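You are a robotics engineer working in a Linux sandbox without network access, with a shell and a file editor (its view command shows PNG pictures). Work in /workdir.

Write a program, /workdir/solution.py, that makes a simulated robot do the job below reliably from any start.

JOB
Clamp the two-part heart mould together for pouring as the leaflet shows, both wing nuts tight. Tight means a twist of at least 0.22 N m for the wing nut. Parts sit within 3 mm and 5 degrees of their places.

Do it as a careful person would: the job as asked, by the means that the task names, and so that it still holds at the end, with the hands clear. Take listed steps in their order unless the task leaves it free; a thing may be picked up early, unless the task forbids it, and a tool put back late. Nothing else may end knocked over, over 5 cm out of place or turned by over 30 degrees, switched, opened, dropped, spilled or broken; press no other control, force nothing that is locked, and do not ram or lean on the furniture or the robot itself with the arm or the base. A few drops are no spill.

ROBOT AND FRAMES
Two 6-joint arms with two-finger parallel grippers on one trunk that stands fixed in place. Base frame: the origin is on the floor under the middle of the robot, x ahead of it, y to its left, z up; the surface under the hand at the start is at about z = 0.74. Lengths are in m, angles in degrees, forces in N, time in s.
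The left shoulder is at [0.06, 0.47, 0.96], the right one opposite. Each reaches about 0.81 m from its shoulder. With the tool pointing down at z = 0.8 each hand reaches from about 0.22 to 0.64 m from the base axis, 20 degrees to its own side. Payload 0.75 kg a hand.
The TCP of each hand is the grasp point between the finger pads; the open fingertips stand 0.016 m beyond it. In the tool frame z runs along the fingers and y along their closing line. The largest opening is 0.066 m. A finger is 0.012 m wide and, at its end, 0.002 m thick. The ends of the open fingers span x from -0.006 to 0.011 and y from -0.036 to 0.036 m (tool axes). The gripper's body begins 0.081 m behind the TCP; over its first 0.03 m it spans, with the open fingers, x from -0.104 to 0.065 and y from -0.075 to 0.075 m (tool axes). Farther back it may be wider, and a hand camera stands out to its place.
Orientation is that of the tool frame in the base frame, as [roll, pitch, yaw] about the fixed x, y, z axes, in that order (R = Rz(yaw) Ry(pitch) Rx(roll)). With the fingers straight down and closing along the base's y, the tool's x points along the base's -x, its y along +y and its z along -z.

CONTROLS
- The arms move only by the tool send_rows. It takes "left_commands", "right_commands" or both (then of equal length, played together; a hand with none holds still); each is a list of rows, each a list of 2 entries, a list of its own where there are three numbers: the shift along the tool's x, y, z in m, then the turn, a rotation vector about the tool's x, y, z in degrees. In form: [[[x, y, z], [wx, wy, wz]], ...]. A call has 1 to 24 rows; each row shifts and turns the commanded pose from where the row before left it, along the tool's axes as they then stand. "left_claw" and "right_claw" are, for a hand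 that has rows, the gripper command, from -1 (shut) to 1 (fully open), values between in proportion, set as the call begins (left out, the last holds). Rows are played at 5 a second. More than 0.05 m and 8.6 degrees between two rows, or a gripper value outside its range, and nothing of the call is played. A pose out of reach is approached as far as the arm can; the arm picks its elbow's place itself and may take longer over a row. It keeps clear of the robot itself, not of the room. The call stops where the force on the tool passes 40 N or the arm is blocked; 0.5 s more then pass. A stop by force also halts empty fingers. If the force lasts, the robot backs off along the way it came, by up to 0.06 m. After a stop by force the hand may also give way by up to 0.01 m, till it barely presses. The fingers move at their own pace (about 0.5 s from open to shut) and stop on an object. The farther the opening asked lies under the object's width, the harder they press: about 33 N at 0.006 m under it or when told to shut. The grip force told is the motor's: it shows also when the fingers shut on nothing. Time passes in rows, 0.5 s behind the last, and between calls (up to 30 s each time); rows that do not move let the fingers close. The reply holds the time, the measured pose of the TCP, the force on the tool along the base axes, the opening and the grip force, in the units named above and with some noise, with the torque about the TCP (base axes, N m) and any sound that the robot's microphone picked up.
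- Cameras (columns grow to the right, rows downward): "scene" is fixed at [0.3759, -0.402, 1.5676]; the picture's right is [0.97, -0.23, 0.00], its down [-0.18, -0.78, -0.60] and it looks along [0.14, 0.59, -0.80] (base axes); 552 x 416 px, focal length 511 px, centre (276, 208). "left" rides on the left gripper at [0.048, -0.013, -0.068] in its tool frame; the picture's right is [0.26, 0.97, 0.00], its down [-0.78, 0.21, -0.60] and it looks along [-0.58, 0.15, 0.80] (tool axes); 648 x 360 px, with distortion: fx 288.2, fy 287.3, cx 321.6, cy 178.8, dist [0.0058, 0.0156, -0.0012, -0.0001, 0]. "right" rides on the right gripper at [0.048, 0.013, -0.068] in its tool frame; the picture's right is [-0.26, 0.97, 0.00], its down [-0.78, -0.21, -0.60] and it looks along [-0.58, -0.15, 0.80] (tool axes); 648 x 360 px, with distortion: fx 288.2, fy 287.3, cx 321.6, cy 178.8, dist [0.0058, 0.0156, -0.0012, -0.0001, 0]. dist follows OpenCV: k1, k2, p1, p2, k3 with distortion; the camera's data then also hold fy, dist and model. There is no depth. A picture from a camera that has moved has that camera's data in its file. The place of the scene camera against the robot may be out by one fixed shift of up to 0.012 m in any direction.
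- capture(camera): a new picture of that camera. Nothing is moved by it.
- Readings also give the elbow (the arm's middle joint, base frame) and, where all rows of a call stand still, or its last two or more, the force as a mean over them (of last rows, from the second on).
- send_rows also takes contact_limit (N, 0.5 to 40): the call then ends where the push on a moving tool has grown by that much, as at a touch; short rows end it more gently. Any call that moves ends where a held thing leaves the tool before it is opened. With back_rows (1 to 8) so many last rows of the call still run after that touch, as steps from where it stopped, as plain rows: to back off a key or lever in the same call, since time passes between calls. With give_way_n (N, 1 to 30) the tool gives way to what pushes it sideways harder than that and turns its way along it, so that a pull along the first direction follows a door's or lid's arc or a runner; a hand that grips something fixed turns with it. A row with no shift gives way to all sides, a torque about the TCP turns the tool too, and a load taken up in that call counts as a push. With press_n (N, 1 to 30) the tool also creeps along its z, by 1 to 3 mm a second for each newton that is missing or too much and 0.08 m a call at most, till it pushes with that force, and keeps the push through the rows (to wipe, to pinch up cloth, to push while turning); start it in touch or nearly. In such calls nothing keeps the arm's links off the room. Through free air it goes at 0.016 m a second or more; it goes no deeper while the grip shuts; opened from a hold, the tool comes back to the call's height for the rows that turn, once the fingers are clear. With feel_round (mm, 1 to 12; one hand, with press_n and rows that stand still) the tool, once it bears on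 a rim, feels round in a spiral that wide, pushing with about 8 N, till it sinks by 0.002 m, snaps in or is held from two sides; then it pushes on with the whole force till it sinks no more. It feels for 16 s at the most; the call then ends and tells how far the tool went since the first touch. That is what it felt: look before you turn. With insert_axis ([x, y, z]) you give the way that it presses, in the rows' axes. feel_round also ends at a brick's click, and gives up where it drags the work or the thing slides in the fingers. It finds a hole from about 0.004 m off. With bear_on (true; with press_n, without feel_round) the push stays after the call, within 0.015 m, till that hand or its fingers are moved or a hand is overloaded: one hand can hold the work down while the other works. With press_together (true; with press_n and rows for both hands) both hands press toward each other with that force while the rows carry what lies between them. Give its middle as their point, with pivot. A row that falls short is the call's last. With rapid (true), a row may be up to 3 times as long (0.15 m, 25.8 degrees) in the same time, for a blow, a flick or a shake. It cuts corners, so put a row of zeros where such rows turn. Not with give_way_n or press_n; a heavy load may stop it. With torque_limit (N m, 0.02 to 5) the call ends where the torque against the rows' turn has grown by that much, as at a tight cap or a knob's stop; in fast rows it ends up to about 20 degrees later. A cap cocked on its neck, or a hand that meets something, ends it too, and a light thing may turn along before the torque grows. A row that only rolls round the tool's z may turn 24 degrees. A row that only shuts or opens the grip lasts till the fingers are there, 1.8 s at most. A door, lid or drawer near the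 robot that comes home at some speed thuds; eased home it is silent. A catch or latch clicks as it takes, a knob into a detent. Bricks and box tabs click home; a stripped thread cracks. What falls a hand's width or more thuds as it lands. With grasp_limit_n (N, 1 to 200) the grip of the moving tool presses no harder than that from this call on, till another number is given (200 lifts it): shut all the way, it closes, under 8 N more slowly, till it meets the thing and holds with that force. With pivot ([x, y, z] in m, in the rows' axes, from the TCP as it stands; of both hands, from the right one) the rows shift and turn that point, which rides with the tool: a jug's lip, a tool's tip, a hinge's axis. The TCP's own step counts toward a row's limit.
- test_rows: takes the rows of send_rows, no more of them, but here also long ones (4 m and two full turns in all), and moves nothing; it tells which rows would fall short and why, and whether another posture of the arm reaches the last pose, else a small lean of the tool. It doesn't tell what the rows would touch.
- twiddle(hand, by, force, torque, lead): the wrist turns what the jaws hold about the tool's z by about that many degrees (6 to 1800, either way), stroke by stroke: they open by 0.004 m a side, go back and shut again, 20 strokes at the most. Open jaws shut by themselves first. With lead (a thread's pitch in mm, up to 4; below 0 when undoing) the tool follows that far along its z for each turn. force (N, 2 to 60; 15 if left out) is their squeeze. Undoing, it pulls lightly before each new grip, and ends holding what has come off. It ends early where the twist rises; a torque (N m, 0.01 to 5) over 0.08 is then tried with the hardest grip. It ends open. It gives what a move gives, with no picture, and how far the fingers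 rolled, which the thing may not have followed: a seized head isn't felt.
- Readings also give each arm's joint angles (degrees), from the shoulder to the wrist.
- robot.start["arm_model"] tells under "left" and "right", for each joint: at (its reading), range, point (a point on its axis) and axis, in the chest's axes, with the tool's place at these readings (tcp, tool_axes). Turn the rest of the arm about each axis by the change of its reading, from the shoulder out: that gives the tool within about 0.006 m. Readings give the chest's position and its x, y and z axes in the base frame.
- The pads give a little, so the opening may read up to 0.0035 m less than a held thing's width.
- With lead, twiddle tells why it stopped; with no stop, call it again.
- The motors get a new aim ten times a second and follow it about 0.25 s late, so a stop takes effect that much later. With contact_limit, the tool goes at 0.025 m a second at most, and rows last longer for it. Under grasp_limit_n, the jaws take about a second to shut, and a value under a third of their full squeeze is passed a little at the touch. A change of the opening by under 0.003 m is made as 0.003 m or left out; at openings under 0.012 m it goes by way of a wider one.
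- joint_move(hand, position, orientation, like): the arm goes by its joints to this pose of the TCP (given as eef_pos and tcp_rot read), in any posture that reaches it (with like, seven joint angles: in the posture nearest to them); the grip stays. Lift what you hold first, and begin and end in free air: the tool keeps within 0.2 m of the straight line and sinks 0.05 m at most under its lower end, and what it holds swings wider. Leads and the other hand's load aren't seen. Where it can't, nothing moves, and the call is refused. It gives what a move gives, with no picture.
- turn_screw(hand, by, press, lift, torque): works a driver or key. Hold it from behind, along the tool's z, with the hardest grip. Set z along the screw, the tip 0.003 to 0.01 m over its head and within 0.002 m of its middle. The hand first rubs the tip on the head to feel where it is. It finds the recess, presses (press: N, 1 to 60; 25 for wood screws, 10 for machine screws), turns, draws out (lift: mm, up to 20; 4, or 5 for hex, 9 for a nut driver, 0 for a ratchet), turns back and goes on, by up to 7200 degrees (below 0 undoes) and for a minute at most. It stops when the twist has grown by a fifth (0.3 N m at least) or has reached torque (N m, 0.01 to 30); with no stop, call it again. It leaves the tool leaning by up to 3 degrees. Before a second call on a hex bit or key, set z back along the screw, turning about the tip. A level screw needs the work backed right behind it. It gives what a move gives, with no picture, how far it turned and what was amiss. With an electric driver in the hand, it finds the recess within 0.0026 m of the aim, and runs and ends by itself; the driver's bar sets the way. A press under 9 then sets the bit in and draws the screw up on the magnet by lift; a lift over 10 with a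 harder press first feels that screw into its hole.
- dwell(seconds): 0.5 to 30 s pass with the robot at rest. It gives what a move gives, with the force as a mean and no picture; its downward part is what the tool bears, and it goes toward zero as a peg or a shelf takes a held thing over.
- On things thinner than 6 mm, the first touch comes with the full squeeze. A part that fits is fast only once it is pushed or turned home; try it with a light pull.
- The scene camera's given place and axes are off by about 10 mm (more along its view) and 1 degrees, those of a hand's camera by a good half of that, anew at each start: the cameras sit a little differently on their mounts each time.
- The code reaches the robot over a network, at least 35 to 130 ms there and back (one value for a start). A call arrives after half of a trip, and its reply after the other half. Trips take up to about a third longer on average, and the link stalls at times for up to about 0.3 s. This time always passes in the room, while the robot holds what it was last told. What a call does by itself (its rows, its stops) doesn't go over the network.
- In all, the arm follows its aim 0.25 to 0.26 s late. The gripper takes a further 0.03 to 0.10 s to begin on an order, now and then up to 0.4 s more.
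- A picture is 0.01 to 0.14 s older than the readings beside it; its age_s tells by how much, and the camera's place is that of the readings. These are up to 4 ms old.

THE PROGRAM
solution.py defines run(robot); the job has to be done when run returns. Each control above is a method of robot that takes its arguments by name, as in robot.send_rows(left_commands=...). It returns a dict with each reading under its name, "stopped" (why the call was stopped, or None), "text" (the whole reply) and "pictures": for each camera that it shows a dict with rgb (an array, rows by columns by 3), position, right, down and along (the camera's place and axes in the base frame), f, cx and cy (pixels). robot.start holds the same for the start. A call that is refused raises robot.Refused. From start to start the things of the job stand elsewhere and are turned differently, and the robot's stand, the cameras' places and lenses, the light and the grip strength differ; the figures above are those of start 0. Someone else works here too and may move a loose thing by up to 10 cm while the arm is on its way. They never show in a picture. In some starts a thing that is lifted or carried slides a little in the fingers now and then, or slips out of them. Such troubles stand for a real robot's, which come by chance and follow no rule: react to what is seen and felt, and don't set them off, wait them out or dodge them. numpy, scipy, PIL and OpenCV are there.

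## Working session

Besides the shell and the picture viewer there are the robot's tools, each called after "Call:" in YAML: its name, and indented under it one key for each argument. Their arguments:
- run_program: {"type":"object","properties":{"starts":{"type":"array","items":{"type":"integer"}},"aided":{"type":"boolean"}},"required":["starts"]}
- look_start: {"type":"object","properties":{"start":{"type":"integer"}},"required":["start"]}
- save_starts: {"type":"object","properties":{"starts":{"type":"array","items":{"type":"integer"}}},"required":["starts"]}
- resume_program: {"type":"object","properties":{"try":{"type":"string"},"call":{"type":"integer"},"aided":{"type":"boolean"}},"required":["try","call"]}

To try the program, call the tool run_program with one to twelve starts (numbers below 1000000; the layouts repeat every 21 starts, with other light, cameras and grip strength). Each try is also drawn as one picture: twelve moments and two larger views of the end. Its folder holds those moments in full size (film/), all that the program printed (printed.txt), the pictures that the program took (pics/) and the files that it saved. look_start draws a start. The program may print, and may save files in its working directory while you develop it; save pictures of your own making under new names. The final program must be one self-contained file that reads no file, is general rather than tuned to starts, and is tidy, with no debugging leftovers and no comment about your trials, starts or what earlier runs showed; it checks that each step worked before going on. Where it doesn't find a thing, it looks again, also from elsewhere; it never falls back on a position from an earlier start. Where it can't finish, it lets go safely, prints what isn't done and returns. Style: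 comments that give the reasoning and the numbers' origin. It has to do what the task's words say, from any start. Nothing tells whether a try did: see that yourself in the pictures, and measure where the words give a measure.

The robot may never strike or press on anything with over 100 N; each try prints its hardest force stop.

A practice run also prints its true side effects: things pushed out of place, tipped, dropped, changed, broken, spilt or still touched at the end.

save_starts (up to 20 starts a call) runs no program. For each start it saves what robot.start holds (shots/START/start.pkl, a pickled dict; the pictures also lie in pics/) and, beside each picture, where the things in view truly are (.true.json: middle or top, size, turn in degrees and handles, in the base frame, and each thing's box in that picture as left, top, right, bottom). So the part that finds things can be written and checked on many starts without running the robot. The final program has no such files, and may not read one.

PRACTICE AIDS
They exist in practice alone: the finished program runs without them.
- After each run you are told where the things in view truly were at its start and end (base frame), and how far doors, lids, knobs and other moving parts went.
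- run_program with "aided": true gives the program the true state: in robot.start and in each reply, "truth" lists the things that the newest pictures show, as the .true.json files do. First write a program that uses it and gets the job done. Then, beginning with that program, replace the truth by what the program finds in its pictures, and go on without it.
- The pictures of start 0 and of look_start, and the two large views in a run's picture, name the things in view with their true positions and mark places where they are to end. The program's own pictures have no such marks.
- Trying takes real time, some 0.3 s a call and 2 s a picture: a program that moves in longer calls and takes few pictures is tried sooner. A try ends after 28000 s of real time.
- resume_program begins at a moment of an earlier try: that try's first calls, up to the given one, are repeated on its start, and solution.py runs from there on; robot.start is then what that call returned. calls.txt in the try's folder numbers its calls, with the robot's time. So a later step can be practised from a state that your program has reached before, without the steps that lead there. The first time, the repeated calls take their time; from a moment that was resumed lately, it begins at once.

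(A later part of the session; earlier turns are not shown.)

```bash
cd /workdir/dev; cat src/d_world.py
```

```text
# ---------------------------------------------------------------- what is known of the world

class Seat:
    """A part's place: on which other part, where on it (mm), from what height it is guided, and with how much play."""

    def __init__(self, layer, host, x, z, entry, play, length=0):
        self.layer, self.host, self.pose = layer, host, shift(x * MM, 0, z * MM)
        self.entry, self.play, self.length = entry * MM, play, length * MM


SEATS = {
    "pink": Seat(0, "base", 0, 12, 5, 0.5, 59),
    "pin 1": Seat(0, "pink", -PIN_HOLE, 3, 11, 0.2), "pin 2": Seat(0, "pink", PIN_HOLE, 3, 11, 0.2),
    "blue": Seat(1, "pink", 0, 20, 17, 0.7, PIN_HOLE),
    "bar": Seat(2, "base", 0, 50, 19, 0.5, STUD),
    # A loose nut sinks nearly 4 mm onto its stud, until the threads meet.
    "nut 1": Seat(3, "base", -STUD, 65.35, 4, 0.2), "nut 2": Seat(3, "base", STUD, 65.35, 4, 0.2),
    "funnel": Seat(4, "bar", 0, -10.1, 18, 0.8)}
BAR_TOP, PITCH = 58 * MM, 1.25 * MM


def spread(mm, degrees):
    """Variances of a shift and a turn, from their deviations (one or three numbers each)."""
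    return np.r_[np.broadcast_to(mm, 3) * MM, rad(np.broadcast_to(degrees, 3))] ** 2


def kind_of(name):
    return name.split()[0]


def shape_of(name):
    return SHAPES[kind_of(name)]


def resting(kind, tilt, height=0.0):
    """A part tilted about its x, with its middle over the origin and its lowest point at a height."""
    shape, T = SHAPES[kind], turn(0, rad(tilt))
    return shift(0, -(T[1, :3] @ shape.middle), height - apply(T, shape.corners)[:, 2].min()) @ T


# The ways in which a part can lie: as it is used, on its side, or upside down.
RESTS = {kind: [resting(kind, tilt) for tilt in tilts] for kind, tilts in dict(
    base=[0], pink=[0], blue=[0], bar=[0], block=[0], pin=[0, 90], nut=[90, 0, 117, 180], funnel=[0, 65, 180]).items()}
AREA = dict(base=17500e-6, pink=6600e-6, blue=6600e-6, bar=8200e-6, block=7500e-6, pin=80e-6, nut=350e-6, funnel=1800e-6)  # from above
LOOK_ALIKE = dict(tan=["brown"], brown=["tan", "orange"], orange=["brown"], brass=["orange"])
ROUND, SOFT, SLABS = ("pin", "funnel"), ("pink", "blue"), ("base", "pink", "blue", "bar", "block")
PINS, NUTS = ("pin 1", "pin 2"), ("nut 1", "nut 2")
THINGS = ("base", "pink", "blue", "bar", "block", "funnel") + PINS + NUTS + ("rest",)
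WORK_AREA = np.array([[0.16, -0.52], [0.80, 0.60]])
CELL, MAP_CORNER, MAP_SIZE = 0.002, np.array([0.0, -0.7]), (480, 700)  # maps of the table: rows along x, columns along y
PADS = np.array([3.2, 0, 11]) * MM  # where a held part sits in the tool's frame

# The readings are off by a constant of each joint, a misplaced shoulder and a misplaced camera.
# What those don't explain (SLACK) changes as the arm moves. All are deviations measured over many postures.
JOINT_ERROR = rad([0.5, 0.3, 0.35, 1.8, 1.5, 2.5]) ** 2
SHOULDER_ERROR, MOUNT_ERROR, SLACK = spread([4, 3, 2], 0.3), spread(6, 0.45), spread(0.35, 0.13)
ON_TABLE, SHOVED = spread([40, 40, 0.2], [0.15, 0.15, 15]), spread([6, 6, 0.3], [0.3, 0.3, 7])
LEANING = spread([0, 0, 5], [6, 6, 0])
SLIPPED, ASKEW, SPUN = spread([3, 0.2, 3], [0.5, 7, 0.5]), spread(3, 5), spread(0, [0, 0, 25])
SWUNG, PROUD = spread([1.5, 0.2, 2], [0.5, 18, 0.5]), spread([1.5, 1.5, 6], 1)  # a pin in the fingers, and at its hole
# How well the pads fix a thing, in the tool's axes. Round edges fix it less well than flat sides.
GRIPPED = {None: spread([1, 0.15, 0.4], [0.4, 1, 0.25]), "pin": spread([0.4, 0.1, 0.4], [0.5, 2.5, 0.5]),
           "nut": spread([0.8, 0.6, 0.8], [4, 5, 4]), "funnel": spread([1, 0.2, 0.6], [1, 2.5, 1])}


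class World:
    """One Kalman filter over the errors of both arms and the poses of all things.

    Each node has a pose in its parent's frame (the table, a hand or another thing) and six errors.
    A sighting of a known thing thus also corrects the arm that carries the camera.
    """

    def __init__(self, shoulders, mounts):
        names = [f"{hand}{part}" for hand in HANDS for part in (" shoulder", " joints", "", " camera")] + list(THINGS)
        self.slot = {name: slice(6 * k, 6 * k + 6) for k, name in enumerate(names)}
        self.P = np.zeros((6 * len(names),) * 2)
        self.parent, self.pose = {}, {}
        self.q, self.offsets = {h: np.zeros(6) for h in HANDS}, {h: np.zeros(6) for h in HANDS}
        self.opening, self.table_colour = dict.fromkeys(HANDS, 0.066), dict.fromkeys(HANDS)
        self.calibrated = []
        self.watched = None  # the thing being worked on, which is likelier than the others to have moved
        self.doubted = []  # (kind, place) where a closer look has not shown a thing; twice rules the place out
        self.shunned = []  # (hand, joint angles) of postures that have led to trouble
        self.misses, self.last = dict.fromkeys(THINGS, 0), {}  # pictures that lacked a thing; where a lost one was
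        self.views, self.bare, self.clutter = [], np.zeros(MAP_SIZE, bool), np.zeros(MAP_SIZE, np.float32)
        for hand in HANDS:
            self.put(hand + " shoulder", None, shoulders[hand], SHOULDER_ERROR)
            self.put(hand + " joints", hand + " shoulder", np.eye(4), JOINT_ERROR)
            self.put(hand, hand + " joints", np.eye(4), SLACK)
            self.put(hand + " camera", hand, mounts[hand], MOUNT_ERROR)

    def put(self, name, parent, pose, variances):
        self.parent[name], self.pose[name] = parent, pose
        self.P[self.slot[name]] = self.P[:, self.slot[name]] = 0
        self.loosen(name, variances)

    def disturbance(self, name, variances):
        """Covariance of a shift and a turn.

        A held thing turns about the pads. As a nut turns, it rolls on the table, or sinks on its stud.
        """
        A, variances = np.eye(6), variances * np.ones(6)
        if name in THINGS and self.parent[name] in HANDS:
            A[:3, 3:] = np.cross(np.eye(3), self.pose[name][:3, 3] - PADS).T
        A[2, 5] += self.on_stud(name) * PITCH / (2 * np.pi)
        roll = np.r_[0, 0, 0, self.pose[name][:2, 2], 0] * (name in NUTS and self.parent[name] is None)
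        return A * variances @ A.T + 4 * variances[5] * np.outer(roll, roll)

    def loosen(self, name, variances):
        self.P[self.slot[name], self.slot[name]] += self.disturbance(name, variances)

    def forget(self, name):
        """What sits on a forgotten thing comes back with it."""
        self.last[name], self.misses[name] = self.where(name), 0
        del self.parent[name], self.pose[name]

    def doubt(self, name):
        """Forget a thing that may never have been where it seemed."""
        if self.knows(name):
            self.forget(name)
        if name in self.last:
            self.doubted.append((kind_of(name), self.last[name][:2, 3]))

    def knows(self, name):
        return name is None or name in self.pose and self.knows(self.parent[name])

    def things(self):
        return [name for name in THINGS if self.knows(name)]

    def held(self, hand):
        return next((name for name in THINGS if self.parent.get(name) == hand), None)

    def on_stud(self, name):
        return name in NUTS and self.parent.get(name) == "base"

    def shape(self, name):
        """The silicone halves give by 2 mm in a grip."""
        return shape_of(name).squeezed(53.9 * MM) if name in SOFT and self.parent[name] in HANDS else shape_of(name)

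    def locate(self, name):
        """Pose in the base frame, and how the errors move it (as a twist about the frame's origin)."""
        if name is None:
            return np.eye(4), np.zeros((6, len(self.P)))
        T, J = self.locate(self.parent[name])
        if name.endswith("joints"):
            hand = name.split()[0]
            q = self.q[hand] + self.offsets[hand]
            tool, shoulder = T @ forward(q), T[:3, 3]
            arm = T @ turn(2, q[0])
            elbow, wrist = arm @ turn(1, q[1] + KNEE) @ shift(z=UPPER), tool @ shift(z=-HAND) @ turn(2, -q[5])
            axes = np.array([arm[:3, 2], arm[:3, 1], arm[:3, 1], (arm @ turn(1, q[1] + q[2]))[:3, 2], wrist[:3, 1], wrist[:3, 2]])
            J[:, self.slot[name]] = np.c_[np.cross([shoulder, shoulder, elbow[:3, 3]] + [wrist[:3, 3]] * 3, axes), axes].T
            return tool, J
        R, T = T[:3, :3], T @ self.pose[name]
        J[:, self.slot[name]] = np.block([[R, np.cross(T[:3, 3], R.T).T], [np.zeros((3, 3)), R]])
        return T, J

    def where(self, name):
        return self.locate(name)[0]

    def relative(self, viewer, name):
        """A node's pose in another's frame, and how the errors nudge it."""
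        (A, JA), (B, JB) = self.locate(viewer), self.locate(name)
        J = JB - JA
        return inv(A) @ B, np.vstack([A[:3, :3].T @ (J[:3] + np.cross(J[3:].T, B[:3, 3]).T), A[:3, :3].T @ J[3:]])

    def attach(self, name, parent):
        """Let a thing move with another parent from now on, where it is."""
        pose, J = self.relative(parent, name)
        F = np.eye(len(self.P))
        F[self.slot[name]] = J
        self.P, self.parent[name], self.pose[name] = F @ self.P @ F.T, parent, pose

    def clamp(self, name, hand):
        """The shut pads have centred a thing between them and turned it flush with them. A nut's wing tips stick as they are."""
        self.attach(name, hand)
        R = self.pose[name][:3, :3]
        across = {"nut": np.eye(3)[1], **dict.fromkeys(ROUND, [0, 1, 0] - R[1, 2] * R[:, 2])}.get(kind_of(name), R[:, 1])
        axis = np.cross(across / np.linalg.norm(across), [0, np.sign(across[1]), 0])
        flush = twist(np.r_[PADS, axis / np.sinc(np.arcsin(np.linalg.norm(axis)) / np.pi)]) @ shift(*-PADS) @ self.pose[name]
        flush[1, 3] = 0
        index = np.arange(len(self.P))[self.slot[name]][[1, 3, 5]]
        self.pose[name], self.P[index], self.P[:, index] = flush, 0, 0
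        self.loosen(name, GRIPPED.get(kind_of(name), GRIPPED[None]))

    def moved(self, hand, q):
        keep, slot = np.exp(-np.linalg.norm(q - self.q[hand]) / 0.4), self.slot[hand]
        self.q[hand], self.pose[hand] = q, twist(untwist(self.pose[hand]) * keep)
        self.P[slot] *= keep
        self.P[:, slot] *= keep
        self.loosen(hand, SLACK * (1 - keep**2))

    def joints_for(self, hand, tool):
        """The joint readings at which the tool truly has these poses, and the wrist's reach there."""
        q, reach = inverse(inv(self.pose[hand + " shoulder"]) @ tool @ inv(self.pose[hand]))
        return q - self.offsets[hand], reach

    def tool_at(self, hand, q):
        return self.pose[hand + " shoulder"] @ forward(q + self.offsets[hand]) @ self.pose[hand]

    def fuse(self, camera, name, sighting, floor):
        """Iterated Kalman update. `floor` is the error of a sighting that no number of edges averages out."""
        soften = np.linalg.inv(np.eye(6) + sighting.information @ floor)
        information, pull = soften @ sighting.information, soften @ sighting.pull
        poses, offsets, x = dict(self.pose), dict(self.offsets), np.zeros(len(self.P))
        for _ in range(3):
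            pose, J = self.relative(camera, name)
            gain = self.P @ J.T @ np.linalg.inv(np.eye(6) + information @ J @ self.P @ J.T)
            x = gain @ (pull + information @ (difference(sighting.pose, pose) + J @ x))
            self.pose = {n: nudged(T, x[self.slot[n]]) for n, T in poses.items()}
            self.offsets = {h: offsets[h] + x[self.slot[h + " joints"]] for h in HANDS}
        self.P -= gain @ information @ J @ self.P
        self.P = (self.P + self.P.T) / 2

    # ------------------------------------------------------------ looking

    def see(self, hand, data, survey=False):
        """Update everything that a picture shows and search it for what is missing. Gives the names of what it shows."""
        picture, camera = Picture(data, self.table_colour[hand]), hand + " camera"
        self.table_colour[hand] = picture.table_colour
        self.picture, picture.sightings = picture, {}  #D
        if not self.held(hand):
            self.calibrate(picture, hand)
        picture.hide_fingers(inv(self.pose[camera]), self.opening[hand])
        shown = [name for name in self.things() if shape_of(name).colour and self.knows(name) and self.follow(picture, camera, name)]
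        shown += [name for name in THINGS[:-1] if name not in self.pose and self.discover(picture, camera, name)]
        if survey:
            self.views.append((hand, self.q[hand], picture))
            picture.keep_only("table")
        return shown

    def chart(self):
        """Map the unknown things: wherever the survey's pictures show neither bare table nor a known thing."""
        in_view = np.zeros(MAP_SIZE, bool)
        for hand, q, picture in self.views:
            eye, bare = inv(self.tool_at(hand, q) @ self.pose[hand + " camera"]), (picture.colours["table"] > 0.5).astype(np.uint8)
            known = np.zeros_like(bare)
            for name in self.things():
                for V, _ in shape_of(name).pieces:
                    picture.paint(known, apply(eye @ self.where(name), V), 1)
            cells = np.moveaxis(np.indices(MAP_SIZE), 0, -1) * CELL + MAP_CORNER
            points = apply(eye, np.dstack([cells, np.full(MAP_SIZE, TABLE)]))
            pixels = picture.project(points)
            seen = (picture.sample(picture.clear, pixels) > 0.99) & (points[..., 2] > 0)
            self.bare |= seen & (picture.sample(bare | cv2.dilate(known, np.ones((7, 7))), pixels) > 0)
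            in_view |= seen
        # Specks of paint are no obstacle. The rest is taken as 40 mm high at its edge, and as steep as the leaflet.
        taken = cv2.morphologyEx((~self.bare).astype(np.uint8), cv2.MORPH_OPEN, np.ones((5, 5)))
        inside = cv2.distanceTransform(taken, cv2.DIST_L2, 5) * CELL
        in_view[:round(0.22 / CELL)] = False
        self.clutter = (taken * np.minimum(0.04 + 1.8 * inside * in_view, 0.28)).astype(np.float32)
        self.clutter[:round(0.18 / CELL)] = 0.1  # the robot's own platform

    def sight(self, picture, camera, name, shape, extra=0.0):
        """The best fit of a node within what is known of its pose, widened by `extra` variances of its own."""
        expected, J = self.relative(camera, name)
        own, pixel = J[:, self.slot[name]], np.linalg.norm(expected[:3, 3]) / picture.f[0]
        floor = np.diag(spread(0.2 * pixel / MM, 0.12))
        doubt = J @ self.P @ J.T + own @ self.disturbance(name, extra) @ own.T + floor
        others = self.neighbours(camera, name) if name in THINGS else ()
        root = np.linalg.cholesky(doubt)
        blur = (np.linalg.norm(root[:3]) + shape.radius * np.linalg.norm(root[3:])) / pixel / 3
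        start, rng = expected, np.random.default_rng(0)
        while blur > 0.8:  # narrow the search down, from blurred colour maps to sharp ones
            tries = nudged(start, np.vstack([np.zeros(6), rng.normal(size=(500, 6)) @ root.T]))
            start = tries[outline_scores(picture, shape, tries, np.clip(round(blur), 1, 6), others).argmax()]
            root, blur = root / 3, blur / 3
        sighting = Sighting(picture, shape, expected, doubt, others, start)
        if np.any(extra):  # that search may overshoot a small slip
            sighting = max(sighting, Sighting(picture, shape, expected, doubt, others, reaches=(5, 3, 2)), key=lambda s: s.hits)
        sighting.floor = floor
        return sighting

    def neighbours(self, camera, name):
        """The things that may hide a part of this one."""
        eye, out = inv(self.where(camera)), []
        middle = apply(eye @ self.where(name), shape_of(name).middle[None])[0]
        for other in self.things():
            if other != name and shape_of(other).colour:
                T = eye @ self.where(other)
                centre = apply(T, shape_of(other).middle[None])[0]
                nearest = middle * np.clip(centre @ middle / (middle @ middle), 0, 1)
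                if np.linalg.norm(centre - nearest) < shape_of(name).radius + shape_of(other).radius:
                    # A pin shows down to the floor of its heart.
                    out.append((self.shape(other), T @ shift(z=-6 * MM * (name in PINS and other == "pink"))))
        return out

    def calibrate(self, picture, hand):
        """The fingers in the picture tell where the camera sits on the hand."""
        case = hand, round(self.opening[hand], 2)
        if self.calibrated.count(case) >= 3:  # more pictures at one opening would tell nothing new
            return
        sighting = self.sight(picture, hand + " camera", hand, finger_edges(self.opening[hand]))
        if sighting.support > 0.7 and sighting.surprise < 40:
            self.calibrated.append(case)
            self.fuse(hand + " camera", hand, sighting, sighting.floor)

    def follow(self, picture, camera, name):
        shape, parent, watched = self.shape(name), self.parent[name], name == self.watched
        middle = apply(self.relative(camera, name)[0], shape.middle[None])[0]
        margin = (shape.radius + 0.02) / max(middle[2], 0.01) * picture.f
        if middle[2] < 0.03 or (np.abs(picture.project(middle) - picture.centre) > picture.centre + margin).any():
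            return False
        sighting = other = self.sight(picture, camera, name, shape)
        if sighting.support < (0.9 if watched else 0.6) or sighting.surprise > 30:
            # Beside the place where it is expected, try one that a push or a slip may have left it in.
            in_hand, at_seat = (SWUNG, PROUD) if name in PINS else (SLIPPED, SPUN if self.on_stud(name) else ASKEW)
            upset = in_hand if parent in HANDS else at_seat if parent else SHOVED
            other = self.sight(picture, camera, name, shape, upset)
            better = other.hits > (1.12 if watched and upset is not PROUD else 1.4) * sighting.hits + 6 or sighting.surprise > 30
            if better and other.trusted() and (watched or other.support > 0.75 and other.in_view > 0.5):
                sighting = other
                self.loosen(name, upset)
                note("  upset", name)  #D
        picture.sightings[name] = sighting  #D
        absent = sighting.count > 30 and sighting.in_view > 0.35 and max(sighting.support, other.support) < 0.3
        if sighting.trusted():
            if watched or sighting.support > 0.6:
                self.fuse(camera, name, sighting, sighting.floor)
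            self.misses[name] = 0
        elif (parent is None or name in PINS and parent not in HANDS) and absent:
            self.misses[name] += 1
            if self.misses[name] == 2:
                self.forget(name)
        return sighting.trusted()

    def perches(self, name):
        """The free places on other things where this one fits: (that thing, pose on it, variances)."""
        places, snug = [], spread([0.5, 0.5, 0.3], 1)
        if name in PINS:  # the holes at either end of the block
            places += [("block", shift(x * MM, 0, 8 * MM), snug) for x in (-45, -5, 5, 45)]
        if name in NUTS and name in self.last:  # anywhere along its stud
            places += [("base", SEATS[name].pose @ shift(z=z * MM) @ turn(2, rad(yaw)), spread([0.4, 0.4, 1.5], [4 * (z > 0)] * 2 + [9]))
                       for z, yaw in grid([3, 0, -3, -6], np.arange(0, 180, 20))]
        elif name in SEATS and name in self.last:
            places += [(SEATS[name].host, SEATS[name].pose, snug)]
        taken = [self.where(other)[:3, 3] for other in self.things() if kind_of(other) == kind_of(name)]
        places = [(place, (self.where(place[0]) @ place[1])[:3, 3]) for place in places if self.knows(place[0])]
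        # An empty hole can pass for a pin seen end on, so a lost thing is only sought on perches near where it was.
        return [place for place, point in places if all(np.linalg.norm(point - other) > 0.02 for other in taken)
                and (name not in self.last or np.linalg.norm(point[:2] - self.last[name][:2, 3]) < 0.12)]

    def patches(self, picture, camera, colour):
        """Size in pixels and line of sight of each patch of a colour that no known thing explains."""
        eye, mask = self.where(camera), (picture.colours[colour] * picture.clear > 0.55).astype(np.uint8)
        for other in self.things():
            if shape_of(other).colour in (colour, *LOOK_ALIKE.get(colour, ())):
                for V, _ in shape_of(other).pieces:
                    picture.paint(mask, apply(inv(eye) @ self.where(other), V), 0)
        _, _, stats, centres = cv2.connectedComponentsWithStats(cv2.morphologyEx(mask, cv2.MORPH_CLOSE, np.ones((3, 3))))
        rays = np.c_[(centres - picture.centre) / picture.f, np.ones(len(centres))] @ eye[:3, :3].T
        return [(area, ray) for area, ray in zip(stats[1:, cv2.CC_STAT_AREA], rays[1:]) if ray[2] < -0.3 and area > 20]

    def floors(self, name, eye, ray):
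        """Heights over the table of what a thing on this line of sight may lie on. Only one that has been moved leaves its own."""
        heights = [12 * MM * (name == "bar")]
        if name in self.last:
            heights += [0.0] * (name == "bar")
            for other in filter(self.knows, SLABS):
                T, V = self.where(other), shape_of(other).pieces[0][0]
                top = apply(T, V)[:, 2].max()
                point = apply(inv(T), (eye + (top - eye[2]) / ray[2] * ray)[None])[0]
                if (np.abs(point[:2]) < V[:, :2].max(0) + 0.01).all():
                    heights += [top - TABLE] + [top - TABLE - 6 * MM] * (other == "pink")  # in a heart
        return heights

    def ruled_out(self, name, place):
        """The leaflet shows pictures of all parts, so a lost one isn't sought inside what the map has as clutter."""
        return ((place < WORK_AREA[0]).any() or (place > WORK_AREA[1]).any()
                or name in self.last and place[0] > 0.22 and self.clutter[tuple(((place - MAP_CORNER) / CELL).astype(int))] > 0.05
                or sum(kind == kind_of(name) and np.linalg.norm(place - other) < 0.03 for kind, other in self.doubted) > 1)

    def lying(self, picture, camera, name):
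        """The likeliest ways in which a thing may lie at the unexplained patches of its colour."""
        kind, shape, eye, guesses = kind_of(name), shape_of(name), self.where(camera), []
        for area, ray in self.patches(picture, camera, shape.colour):
            for floor, rest in itertools.product(self.floors(name, eye[:3, 3], ray), RESTS[kind]):
                upright = rest[2, 2] ** 2 > 0.99
                height = apply(rest, shape.middle[None])[0, 2] * (1 + (upright and kind == "pin"))  # only a pin's top has its colour
                depth = (TABLE + floor + height - eye[2, 3]) / ray[2]
                place, pixel = (eye[:3, 3] + depth * ray)[:2], depth / picture.f[0]
                if not 0.3 < area * pixel**2 / AREA[kind] < 3.5 or self.ruled_out(name, place):
                    continue
                blur = np.clip(round(AREA[kind] ** 0.5 / pixel / 13), 1, 6)
                places = place + grid(*[[0, -1, 1, -2, 2, -3, 3]] * 2) * 1.3 * blur * pixel
                for yaw in [0] if upright and kind in ROUND else np.arange(0, 180 if upright else 360, 7.5 if upright else 15):
                    poses = on_table(*places.T, rad(yaw)) @ raised(rest, floor)
                    scores = outline_scores(picture, shape, inv(eye) @ poses, blur, against=None if floor else "table")
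                    guesses.append((scores.max() * (1 if rest is RESTS[kind][0] else 0.85), floor, poses[scores.argmax()]))
        # What has fallen onto something may lean on it.
        return [(None, pose, ON_TABLE / [64, 64, 1, 1, 1, 9] + LEANING * (name in self.last and (floor > 0 or name == "bar")))
                for score, floor, pose in sorted(guesses, key=lambda guess: -guess[0])[:4] if score > 0.2]

    def discover(self, picture, camera, name):
        best, shape = None, shape_of(name)
        for parent, pose, variances in self.perches(name) + self.lying(picture, camera, name):
            if name in SLABS and name in self.last and (self.where(parent) @ pose)[:3, 0] @ self.last[name][:3, 0] < 0:
                pose = pose @ HALF_TURN  # so that what sits on it stays at the same end
            self.put(name, parent, pose, variances)
            sighting = self.sight(picture, camera, name, shape)
            del self.parent[name], self.pose[name]
            usual = parent or abs(pose[2, 2] - RESTS[kind_of(name)][0][2, 2]) < 0.1
            score = sighting.support * sighting.in_view**0.5 + 0.05 * bool(parent) - 0.12 * (not usual)
            if sighting.trusted() and sighting.in_view > (0.35 if parent else 0.7) and score > (best[0] if best else 0.55):
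                best = score, sighting, parent, pose, variances
        if best is None or best[2] and best[1].support < (0.6 if name in NUTS else 0.72):
            return False
        _, sighting, parent, pose, variances = best
        self.put(name, parent, pose, variances if parent else np.maximum(variances, ON_TABLE))
        self.fuse(camera, name, sighting, sighting.floor)
        picture.sightings[name] = sighting  #D
        if name == "bar" and name not in self.last:
            self.put("rest", name, shift(z=-12 * MM), spread(0.1, 0.1))
            self.attach("rest", None)
        return True
```

```bash
cd /workdir/dev; cat src/f_arm.py; cat src/b_models.py
```

```text
# ---------------------------------------------------------------- moving an arm

class Trouble(Exception):
    """A step did not work out. The job looks again and tries it anew."""


class Refusal(Trouble):
    """The robot would not make a move."""


DOWN = np.array([0, 0, -1.0])


def tool_reading(reply, hand):
    return frame(reply[hand + "_eef_pos"], Rotation.from_euler("xyz", reply[hand + "_tcp_rot"], degrees=True).as_matrix())


def camera_reading(data):
    return frame(data["position"], Rotation.from_matrix(np.c_[data["right"], data["down"], data["along"]]).as_matrix())


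def shoulder_of(start, hand):
    return shift(*np.round(np.add(start["arm_model"][hand]["point"][1], start["chest position"]), 3))


def mount_of(start, hand):
    return inv(tool_reading(start, hand)) @ camera_reading(start["pictures"][hand])


def across(way, length):
    """Weights for the errors that count on a line of approach. A turn about it counts at a lever of `length`."""
    weights = np.zeros((6, 6))
    weights[:3, :3], weights[3:, 3:] = np.eye(3) - np.outer(way, way), length * np.outer(way, way) + 0.005 * np.eye(3)
    return weights


class Arm:
    """Drives one arm by its joints, with the sag and the friction of each joint allowed for."""

    def __init__(self, robot, world, hand):
        self.robot, self.world, self.hand = robot, world, hand
        self.shoulder, self.mount = shoulder_of(robot.start, hand), mount_of(robot.start, hand)
        self.mirror = np.array([-1, 1, 1, -1, 1, -1] if hand == "left" else [1] * 6)  # how the readings count each joint
        self.read(robot.start)
        self.command = self.q

    @property
    def q(self):
        return self.world.q[self.hand]

    @property
    def tool(self):
        return self.world.where(self.hand)

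    @property
    def width(self):
        return self.world.opening[self.hand]

    def band(self, q):
        return friction_band(q, 0.2 * (self.world.held(self.hand) in SOFT))

    def locate(self, tool):
        """The pose readings are finer than those of the joints, so the joint angles are taken from them."""
        q = inverse(inv(self.shoulder) @ tool)[0]
        if self.reply[self.hand + "_joint angles"][5] < 0:
            q = q * [1, 1, 1, 1, -1, 1] - np.pi * np.sign(q) * [0, 0, 0, 1, 0, 1]
        self.world.moved(self.hand, q)

    def read(self, reply):
        self.reply = reply
        self.locate(tool_reading(reply, self.hand))
        self.world.opening[self.hand] = reply[self.hand + "_grip_width"]

    def call(self, control, **arguments):
        """Gives whether the call ran to its end."""
        try:
            self.read(getattr(self.robot, control)(**arguments))
        except self.robot.Refused as refusal:
            note("REFUSED", refusal, deg(self.q), arguments)  #D
            raise Refusal(f"{control} was refused: {refusal}") from refusal
        stopped, held = self.reply["stopped"], self.world.held(self.hand)
        if stopped:
            note("STOP", stopped)  #D
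            self.command = self.q
        if held and self.width < 0.002:
            self.world.forget(held)
            raise Trouble(f"{held} slipped out")
        if stopped and (held or "passed its limit" in stopped):
            raise Trouble(stopped)
        return not stopped

    def aim(self, command, parts=2):
        """A long move that the robot refuses may still be possible in parts."""
        T, like = self.shoulder @ forward(command), np.insert(deg(command) * self.mirror, 2, 0)
        before, self.command = self.command, command
        try:
            return self.call("joint_move", hand=self.hand, position=T[:3, 3].tolist(), like=like.tolist(),
                             orientation=Rotation.from_matrix(T[:3, :3]).as_euler("xyz", degrees=True).tolist())
        except Refusal:
            self.command = before
            if parts == 0:
                self.world.shunned += [(self.hand, command)] * 3
                raise
            self.aim((before + command) / 2, parts - 1)
            return self.aim(command, parts - 1)

    def roll(self, angle, opening, pace=23, **limits):
        """Set the fingers, then turn the last joint alone by so many degrees, `pace` of them in a row."""
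        count = min(int(np.ceil(abs(angle) / pace)), 21)
        rows = [[[0, 0, 0], [0, 0, 0]]] * 3 + [[[0, 0, 0], [0, 0, angle / max(count, 1)]]] * count
        self.command = self.command + rad([0, 0, 0, 0, 0, angle])
        claw = float(np.clip(2 * opening / WIDEST - 1, -1, 1))
        return self.call("send_rows", **{self.hand + "_commands": rows, self.hand + "_claw": claw}, **limits)

    def grip(self, opening):
        if abs(self.width - opening) > 0.002:
            self.roll(0, opening)

    def look(self, survey=False):
        """Gives the names of the things that a new picture shows."""
        self.call("dwell", seconds=0.5)  # the soft joints settle only after a move has returned
        data = self.robot.capture(camera=self.hand)["pictures"][self.hand]
        self.locate(camera_reading(data) @ inv(self.mount))
        return self.world.see(self.hand, data, survey)

    def goto(self, q):
        """A joint that is to move is sent to the edge of its friction band, the others keep their strain."""
        middle, half = self.band(q)
        way, strained = q - self.q, np.clip(self.command - self.q - middle, -half, half)
        return self.aim(q + middle + np.where(np.abs(way) > rad(0.04), np.sign(way) * half, strained))

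    def joints(self, tool):
        """Joint angles for a pose in free air, drawn toward the shoulder and kept within the joints' ranges."""
        toward = np.r_[self.shoulder[:2, 3] - tool[:2, 3], 0]
        q, reach = self.world.joints_for(self.hand, shift(*np.outer(toward / np.linalg.norm(toward), np.arange(0, 0.2, 0.002))) @ tool)
        q = q[np.argmax((reach < 0.599) & (q[:, 1] < rad(68.5)))]
        return np.clip(q, rad([-170, -100, 5, -170, 3, -171]), rad([170, 68.5, 172, 170, 123, 171]))

    def travel(self, goal):
        """Go to a pose by the lowest way that clears everything, since a slip from low down does no harm."""
        relief, name = Relief(self.world), self.world.held(self.hand)
        load = apply(self.world.pose[name], bulk(kind_of(name))) if name else np.zeros((0, 3))
        ways, start, end = [], self.q, self.joints(goal)
        for up, down in sorted(itertools.product([0, 0.03, 0.06, 0.1, 0.15, 0.22], repeat=2), key=sum):
            way = [start] + [self.joints(raised(T, dz)) for T, dz in ((self.tool, up), (goal, down)) if dz] + [end]
            legs = [relief.gap_in_passing(self.world.tool_at(self.hand, np.linspace(a, b, 25)), self.width, load)
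                    for a, b in zip(way, way[1:])]
            gap = legs[1 if up else 0].min()
            if not up and not down and np.abs(end - start).max() < rad(12):  # a short step needs no more room than its ends have
                gap += max(0, 0.015 - min(legs[0][0], legs[0][-1]))
            ways.append((min(gap, 0.012), way))
            if gap >= 0.012:
                break
        gap, way = max(ways, key=lambda w: w[0])
        note("travel", len(way) - 1, round(gap, 3))  #D
        for q in way[1:]:
            self.goto(q)

    def withdraw(self, way, distances):
        """Move along a straight line. A short first step takes up the joints' slack, which would bend the line."""
        start = self.tool
        for distance in distances:
            self.goto(self.joints(shift(*way * distance) @ start))

    def miss(self, goal, point, q=None):
        """Shift of a point of the tool from where the goal has it, and the tool's turn from the goal's."""
        return difference(self.world.tool_at(self.hand, self.q if q is None else q) @ shift(*point), goal @ shift(*point))

    def solve(self, goal, point, joints, weights):
        """The joint angles that come nearest to the goal when only some joints move."""
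        q = self.q.copy()
        for _ in range(3):
            error = weights @ self.miss(goal, point, q)
            J = np.array([weights @ self.miss(goal, point, q + 1e-5 * np.eye(6)[j]) - error for j in joints]).T / 1e-5
            q[joints] -= np.linalg.lstsq(J, error, rcond=None)[0]
        return q

    def steer(self, goal, point):
        """The waist sticks and slips by a millimetre, so the wrist makes up for its small errors."""
        q = self.joints(goal)
        if abs(q[0] - self.q[0]) < rad(0.22) and np.abs(q - self.q).max() < rad(5):
            q = np.clip(self.solve(goal, point, [1, 2, 3, 4, 5], np.diag([1, 1, 1, 0.02, 0.02, 0.02])), q - rad(3), q + rad(3))
        self.goto(q)

    def align(self, goal, point, way, tolerance, length=0.0):
        """Bring a point of the tool onto its line of approach. The wrist's joints have the finest steps."""
        weights = across(way, length)
        trace = []  #D
        for _ in range(6):
            miss = self.miss(goal, point)
            error = np.linalg.norm(weights @ miss)
            trace.append(round(error / MM, 1))  #D
            if error < tolerance:
                break
            if error > 0.003 or np.linalg.norm(miss[3:]) > rad(2):
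                self.steer(shift(*way * (miss[:3] @ way)) @ goal, point)
            else:
                self.aim(self.command + self.solve(goal, point, [3, 4, 5], weights) - self.q)
        note("  align", trace)  #D

    def advance(self, goal, point, way, step, within=0.001, nudges=1):
        """Close in on a pose along a line, in measured steps. Gives the distance left where something stops the tool.

        Sent far beyond an obstacle, the soft wrist would give way sideways. So a stalled arm is only
        nudged down, by about 2 N.
        """
        stalls, left = 0, -self.miss(goal, point)[:3] @ way
        trace = []  #D
        while left > within and stalls <= nudges:
            if stalls:
                self.aim(self.command + rad([0, 0.22, 0.12, 0, 0, 0]))
            else:
                self.steer(shift(*way * min(step - left, 0)) @ goal, point)
            before, left = left, -self.miss(goal, point)[:3] @ way
            stalls = stalls + 1 if before - left < 0.0006 else 0
            trace.append(tuple((self.miss(goal, point)[:3] / MM).round(1).tolist()))  #D
        note("  advance", trace)  #D
        return left

    def settle(self, goal, point, length, within, least, most):
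        """Lower a part until it bears. Where that is on a rim, the wrist drags it to and fro until it drops in."""
        def sink():
            return self.advance(raised(goal, -0.0035), point, DOWN, 0.003, nudges=0) - 0.0035

        left, drag, k = sink(), 0.001, 0
        while k < least or left > within and k < most:
            k += 1
            # Steps by the golden angle cross the middle each time, and cover a disc of 2 mm radius evenly.
            aside, start = 0.00055 * np.sqrt(k) * np.array([np.cos(2.4 * k), np.sin(2.4 * k)]), self.miss(goal, point)[:2]
            way, spin = aside - start, 0.001 * np.sin(1.5 * k) / length if length else 0
            pulled = np.r_[aside + drag * way / np.linalg.norm(way), 0, 0, 0, spin]
            q = self.solve(nudged(goal @ shift(*point), pulled) @ shift(*-point), point, [3, 4, 5], across(DOWN, length))
            middle, half = self.band(q)
            self.aim(np.r_[self.command[:3] + rad([0, 0.015, 0]), (q + middle + np.sign(q - self.q) * half)[3:]])
            miss, before = self.miss(goal, point), left
            # The wrist yields about 1 mm to a newton, so it has to aim beyond the spot by as much as the rim drags.
            left, drag = miss[2], np.clip(drag + 0.6 * (aside - miss[:2]) @ way / np.linalg.norm(way), 0, 0.0035)
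            note("  feel", aside / MM, miss[:3] / MM, round(drag / MM, 1))  #D
            if before - left > 0.001:
                left = sink()
        if k:  # take the wrist's strain off the part
            self.aim(np.r_[self.command[:3], (self.q + self.band(self.q)[0])[3:]])
        return left


# ---------------------------------------------------------------- shapes
# Sizes are in mm, measured from close pictures of the parts. A part's origin is the middle of its
# underside, x runs along its length and z up, as it sits in the finished mould.

# An edge ends the part's colour, leads into the dark, or is any contrast. Polished steel is grey only
# on the faces that mirror the room above, so the edges of a MIRROR piece are those of these faces.
OUTLINE, HOLE, SHEEN, MIRROR = range(4)


def ring(r, z, x=0.0):
    a = np.arange(24) * np.pi / 12
    r *= 1.006  # so that the polygon's sides straddle the circle
    return np.c_[x + r * np.cos(a), r * np.sin(a), np.full(24, z)]


def lathe(profile, x=0.0):
    return np.vstack([ring(r, z, x) for r, z in profile])


def rounded(length, width, r, z):
    corners = [np.c_[sx * (length / 2 - r) + r * np.cos(a), sy * (width / 2 - r) + r * np.sin(a), np.full(4, z)]
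               for k, (sx, sy) in enumerate([(1, 1), (-1, 1), (-1, -1), (1, -1)])
               for a in [(k + np.linspace(0, 1, 4)) * np.pi / 2]]
    return np.vstack(corners)


def slab(length, width, r, bottom, top):
    return np.vstack([rounded(length, width, r, bottom), rounded(length, width, r, top)])


def creases(V):
    """The edges of a convex piece, each run both ways: start, end, and the normals of the faces to its left and right."""
    hull, edges = ConvexHull(V), []
    for corners, neighbours, normal in zip(hull.simplices, hull.neighbors, hull.equations[:, :3]):
        for k, other in enumerate(hull.equations[neighbours, :3]):
            a, b, c = V[np.roll(corners, -k - 1)]
            if normal @ other < 0.9999:
                edges.append([a, b, normal, other] if np.cross(b - a, c - a) @ normal > 0 else [b, a, normal, other])
    return np.swapaxes(edges, 0, 1)


class Shape:
    """Convex pieces, each with the kind of edge its outline makes, and further lines that show."""

    def __init__(self, colour, pieces, lines=(), middle=0.0):
        self.colour = colour
        self.pieces = [(V * MM, kind) for V, kind in pieces]
        self.lines = [(V * MM, kind, np.cos(rad(within))) for V, kind, within in lines]
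        self.faces = [np.unique(ConvexHull(V).equations.round(7), axis=0) for V, _ in self.pieces]
        self.creases = {k: creases(V) for k, (V, kind) in enumerate(self.pieces) if kind == MIRROR}
        self.corners = np.vstack([part[0] for part in self.pieces + self.lines])
        self.middle = np.array([0, 0, middle * MM])
        self.radius = np.linalg.norm(self.corners - self.middle, axis=1).max()

    def squeezed(self, width):
        """The same shape, pressed together along y."""
        other, scale = copy.copy(self), [1, width / np.ptp(self.corners[:, 1]), 1]
        other.pieces, other.lines = ([(V * scale, *rest) for V, *rest in parts] for parts in (self.pieces, self.lines))
        return other


def loop(points):
    return np.vstack([points, points[:1]])


def hole(r, z, x=0.0, within=75):
    """The rim of a hole, which shows from within so many degrees of straight above."""
    return loop(ring(r, z, x))[::-1], HOLE, within


def wing(side):
    edge = [(6.7, 2.6), (11.1, 3.3), (19.2, 11.9), (18.8, 18), (16.9, 20.6), (13.9, 21.2), (10.5, 19.8), (5.9, 9.8)]
    return np.array([(side * x, y, z) for x, z in edge for y in (-1.7, 1.7)])


STUD, STUD_TOP, PIN_HOLE = 78, 69, 31  # studs and pin holes lie this far either side of the middle
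FENCE = [grid(s * np.array(xs), ys, [12, 17]) for s in (-1, 1)
         for xs, ys in [([60, 63], [-32, 32]), ([30, 60], [29, 32]), ([30, 60], [-29, -32])]]
SHAPES = {
    # The plate's sides mirror the table, so only its top face is an outline.
    "base": Shape("grey", [(V, None) for V in [slab(194, 90, 0.3, 0, 12)] + FENCE]
                  + [(lathe([(3.8, 12), (3.8, STUD_TOP - 1), (2.9, STUD_TOP)], s * STUD), SHEEN) for s in (-1, 1)],
                  [(loop(rounded(194, 90, 0.3, 12)), OUTLINE, 90)], middle=12),
    # The pin holes begin on the floor of the hearts, 6 mm under the top.
    "pink": Shape("pink", [(slab(118, 56, 3.5, 0, 20), OUTLINE)], [hole(3.14, 14, s * PIN_HOLE, 45) for s in (-1, 1)], 10),
    "blue": Shape("blue", [(slab(118, 56, 3.4, 0, 18), OUTLINE)],
                  [hole(3.64, 18, s * PIN_HOLE) for s in (-1, 1)] + [hole(6.27, 18)], 9),
    "bar": Shape("brown", [(slab(188, 44, 6.5, 0, 8), OUTLINE)], [hole(4.63, 8, s * STUD) for s in (-1, 1)] + [hole(7.08, 8)], 4),
    "block": Shape("tan", [(slab(150, 50, 4.4, 0, 20), OUTLINE)], middle=10),
    "rest": Shape(None, [(slab(130, 60, 1, 0, 12), None)], middle=6),
    "pin": Shape("brass", [(lathe([(2, 0), (3, 1), (3, 33), (2, 34)]), OUTLINE)], [(loop(ring(2, 34)), SHEEN, 80)], 17),
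    "nut": Shape("grey", [(V, MIRROR) for V in (lathe([(8.3, 0), (6.85, 9.25)]), wing(-1), wing(1))], middle=10),
    "funnel": Shape("orange", [(lathe([(6.5, 15), (24, 40), (24, 50)]), OUTLINE), (lathe([(5.5, 0), (5.5, 15)]), OUTLINE)],
                    [hole(21.8, 50), hole(3.8, 12.5, within=24)], 30),
}


def finger(points, side, opening):
    """Points of one finger, given from its pad outward, in the tool's frame (mm)."""
    return np.array(points, float) * [1, side, 1] + [0, side * opening / 2 / MM, 0]


# Measured from the hand cameras' pictures: the wedge of a finger, and the shelf it stands on.
FINGER_TIP = [(8.2, 0, 16.5), (-1.8, 0, 16.5), (8.2, 2, 16.5), (-1.8, 2, 16.5)]
FINGER_ROOT = [(-22, 5.5, -39.5), (-22, 20, -39.5), (16.3, 19.7, -24.5), (19, 4, -30), (-26, 6, -50), (20, 6, -50), (20, 28, -45)]
FINGER_SHELF = [(19, 6, -33), (19, 150, -33), (-10, 6, -45), (-10, 150, -45), (25, 6, -52), (25, 150, -52)]


def finger_edges(opening):
    """The three straight edges of each finger that stand out in the hand's own picture."""
    front, back, outer = np.array(FINGER_TIP[:3])
    edges = [(front, back), (back, np.array(FINGER_ROOT[0])), (np.array(FINGER_ROOT[2]), outer)]
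    ends = [(a + 0.12 * (b - a), a + 0.88 * (b - a)) for a, b in edges]
    return Shape("dark", [], [(finger(e, side, opening)[::side], OUTLINE, 180) for e in ends for side in (-1, 1)])
```

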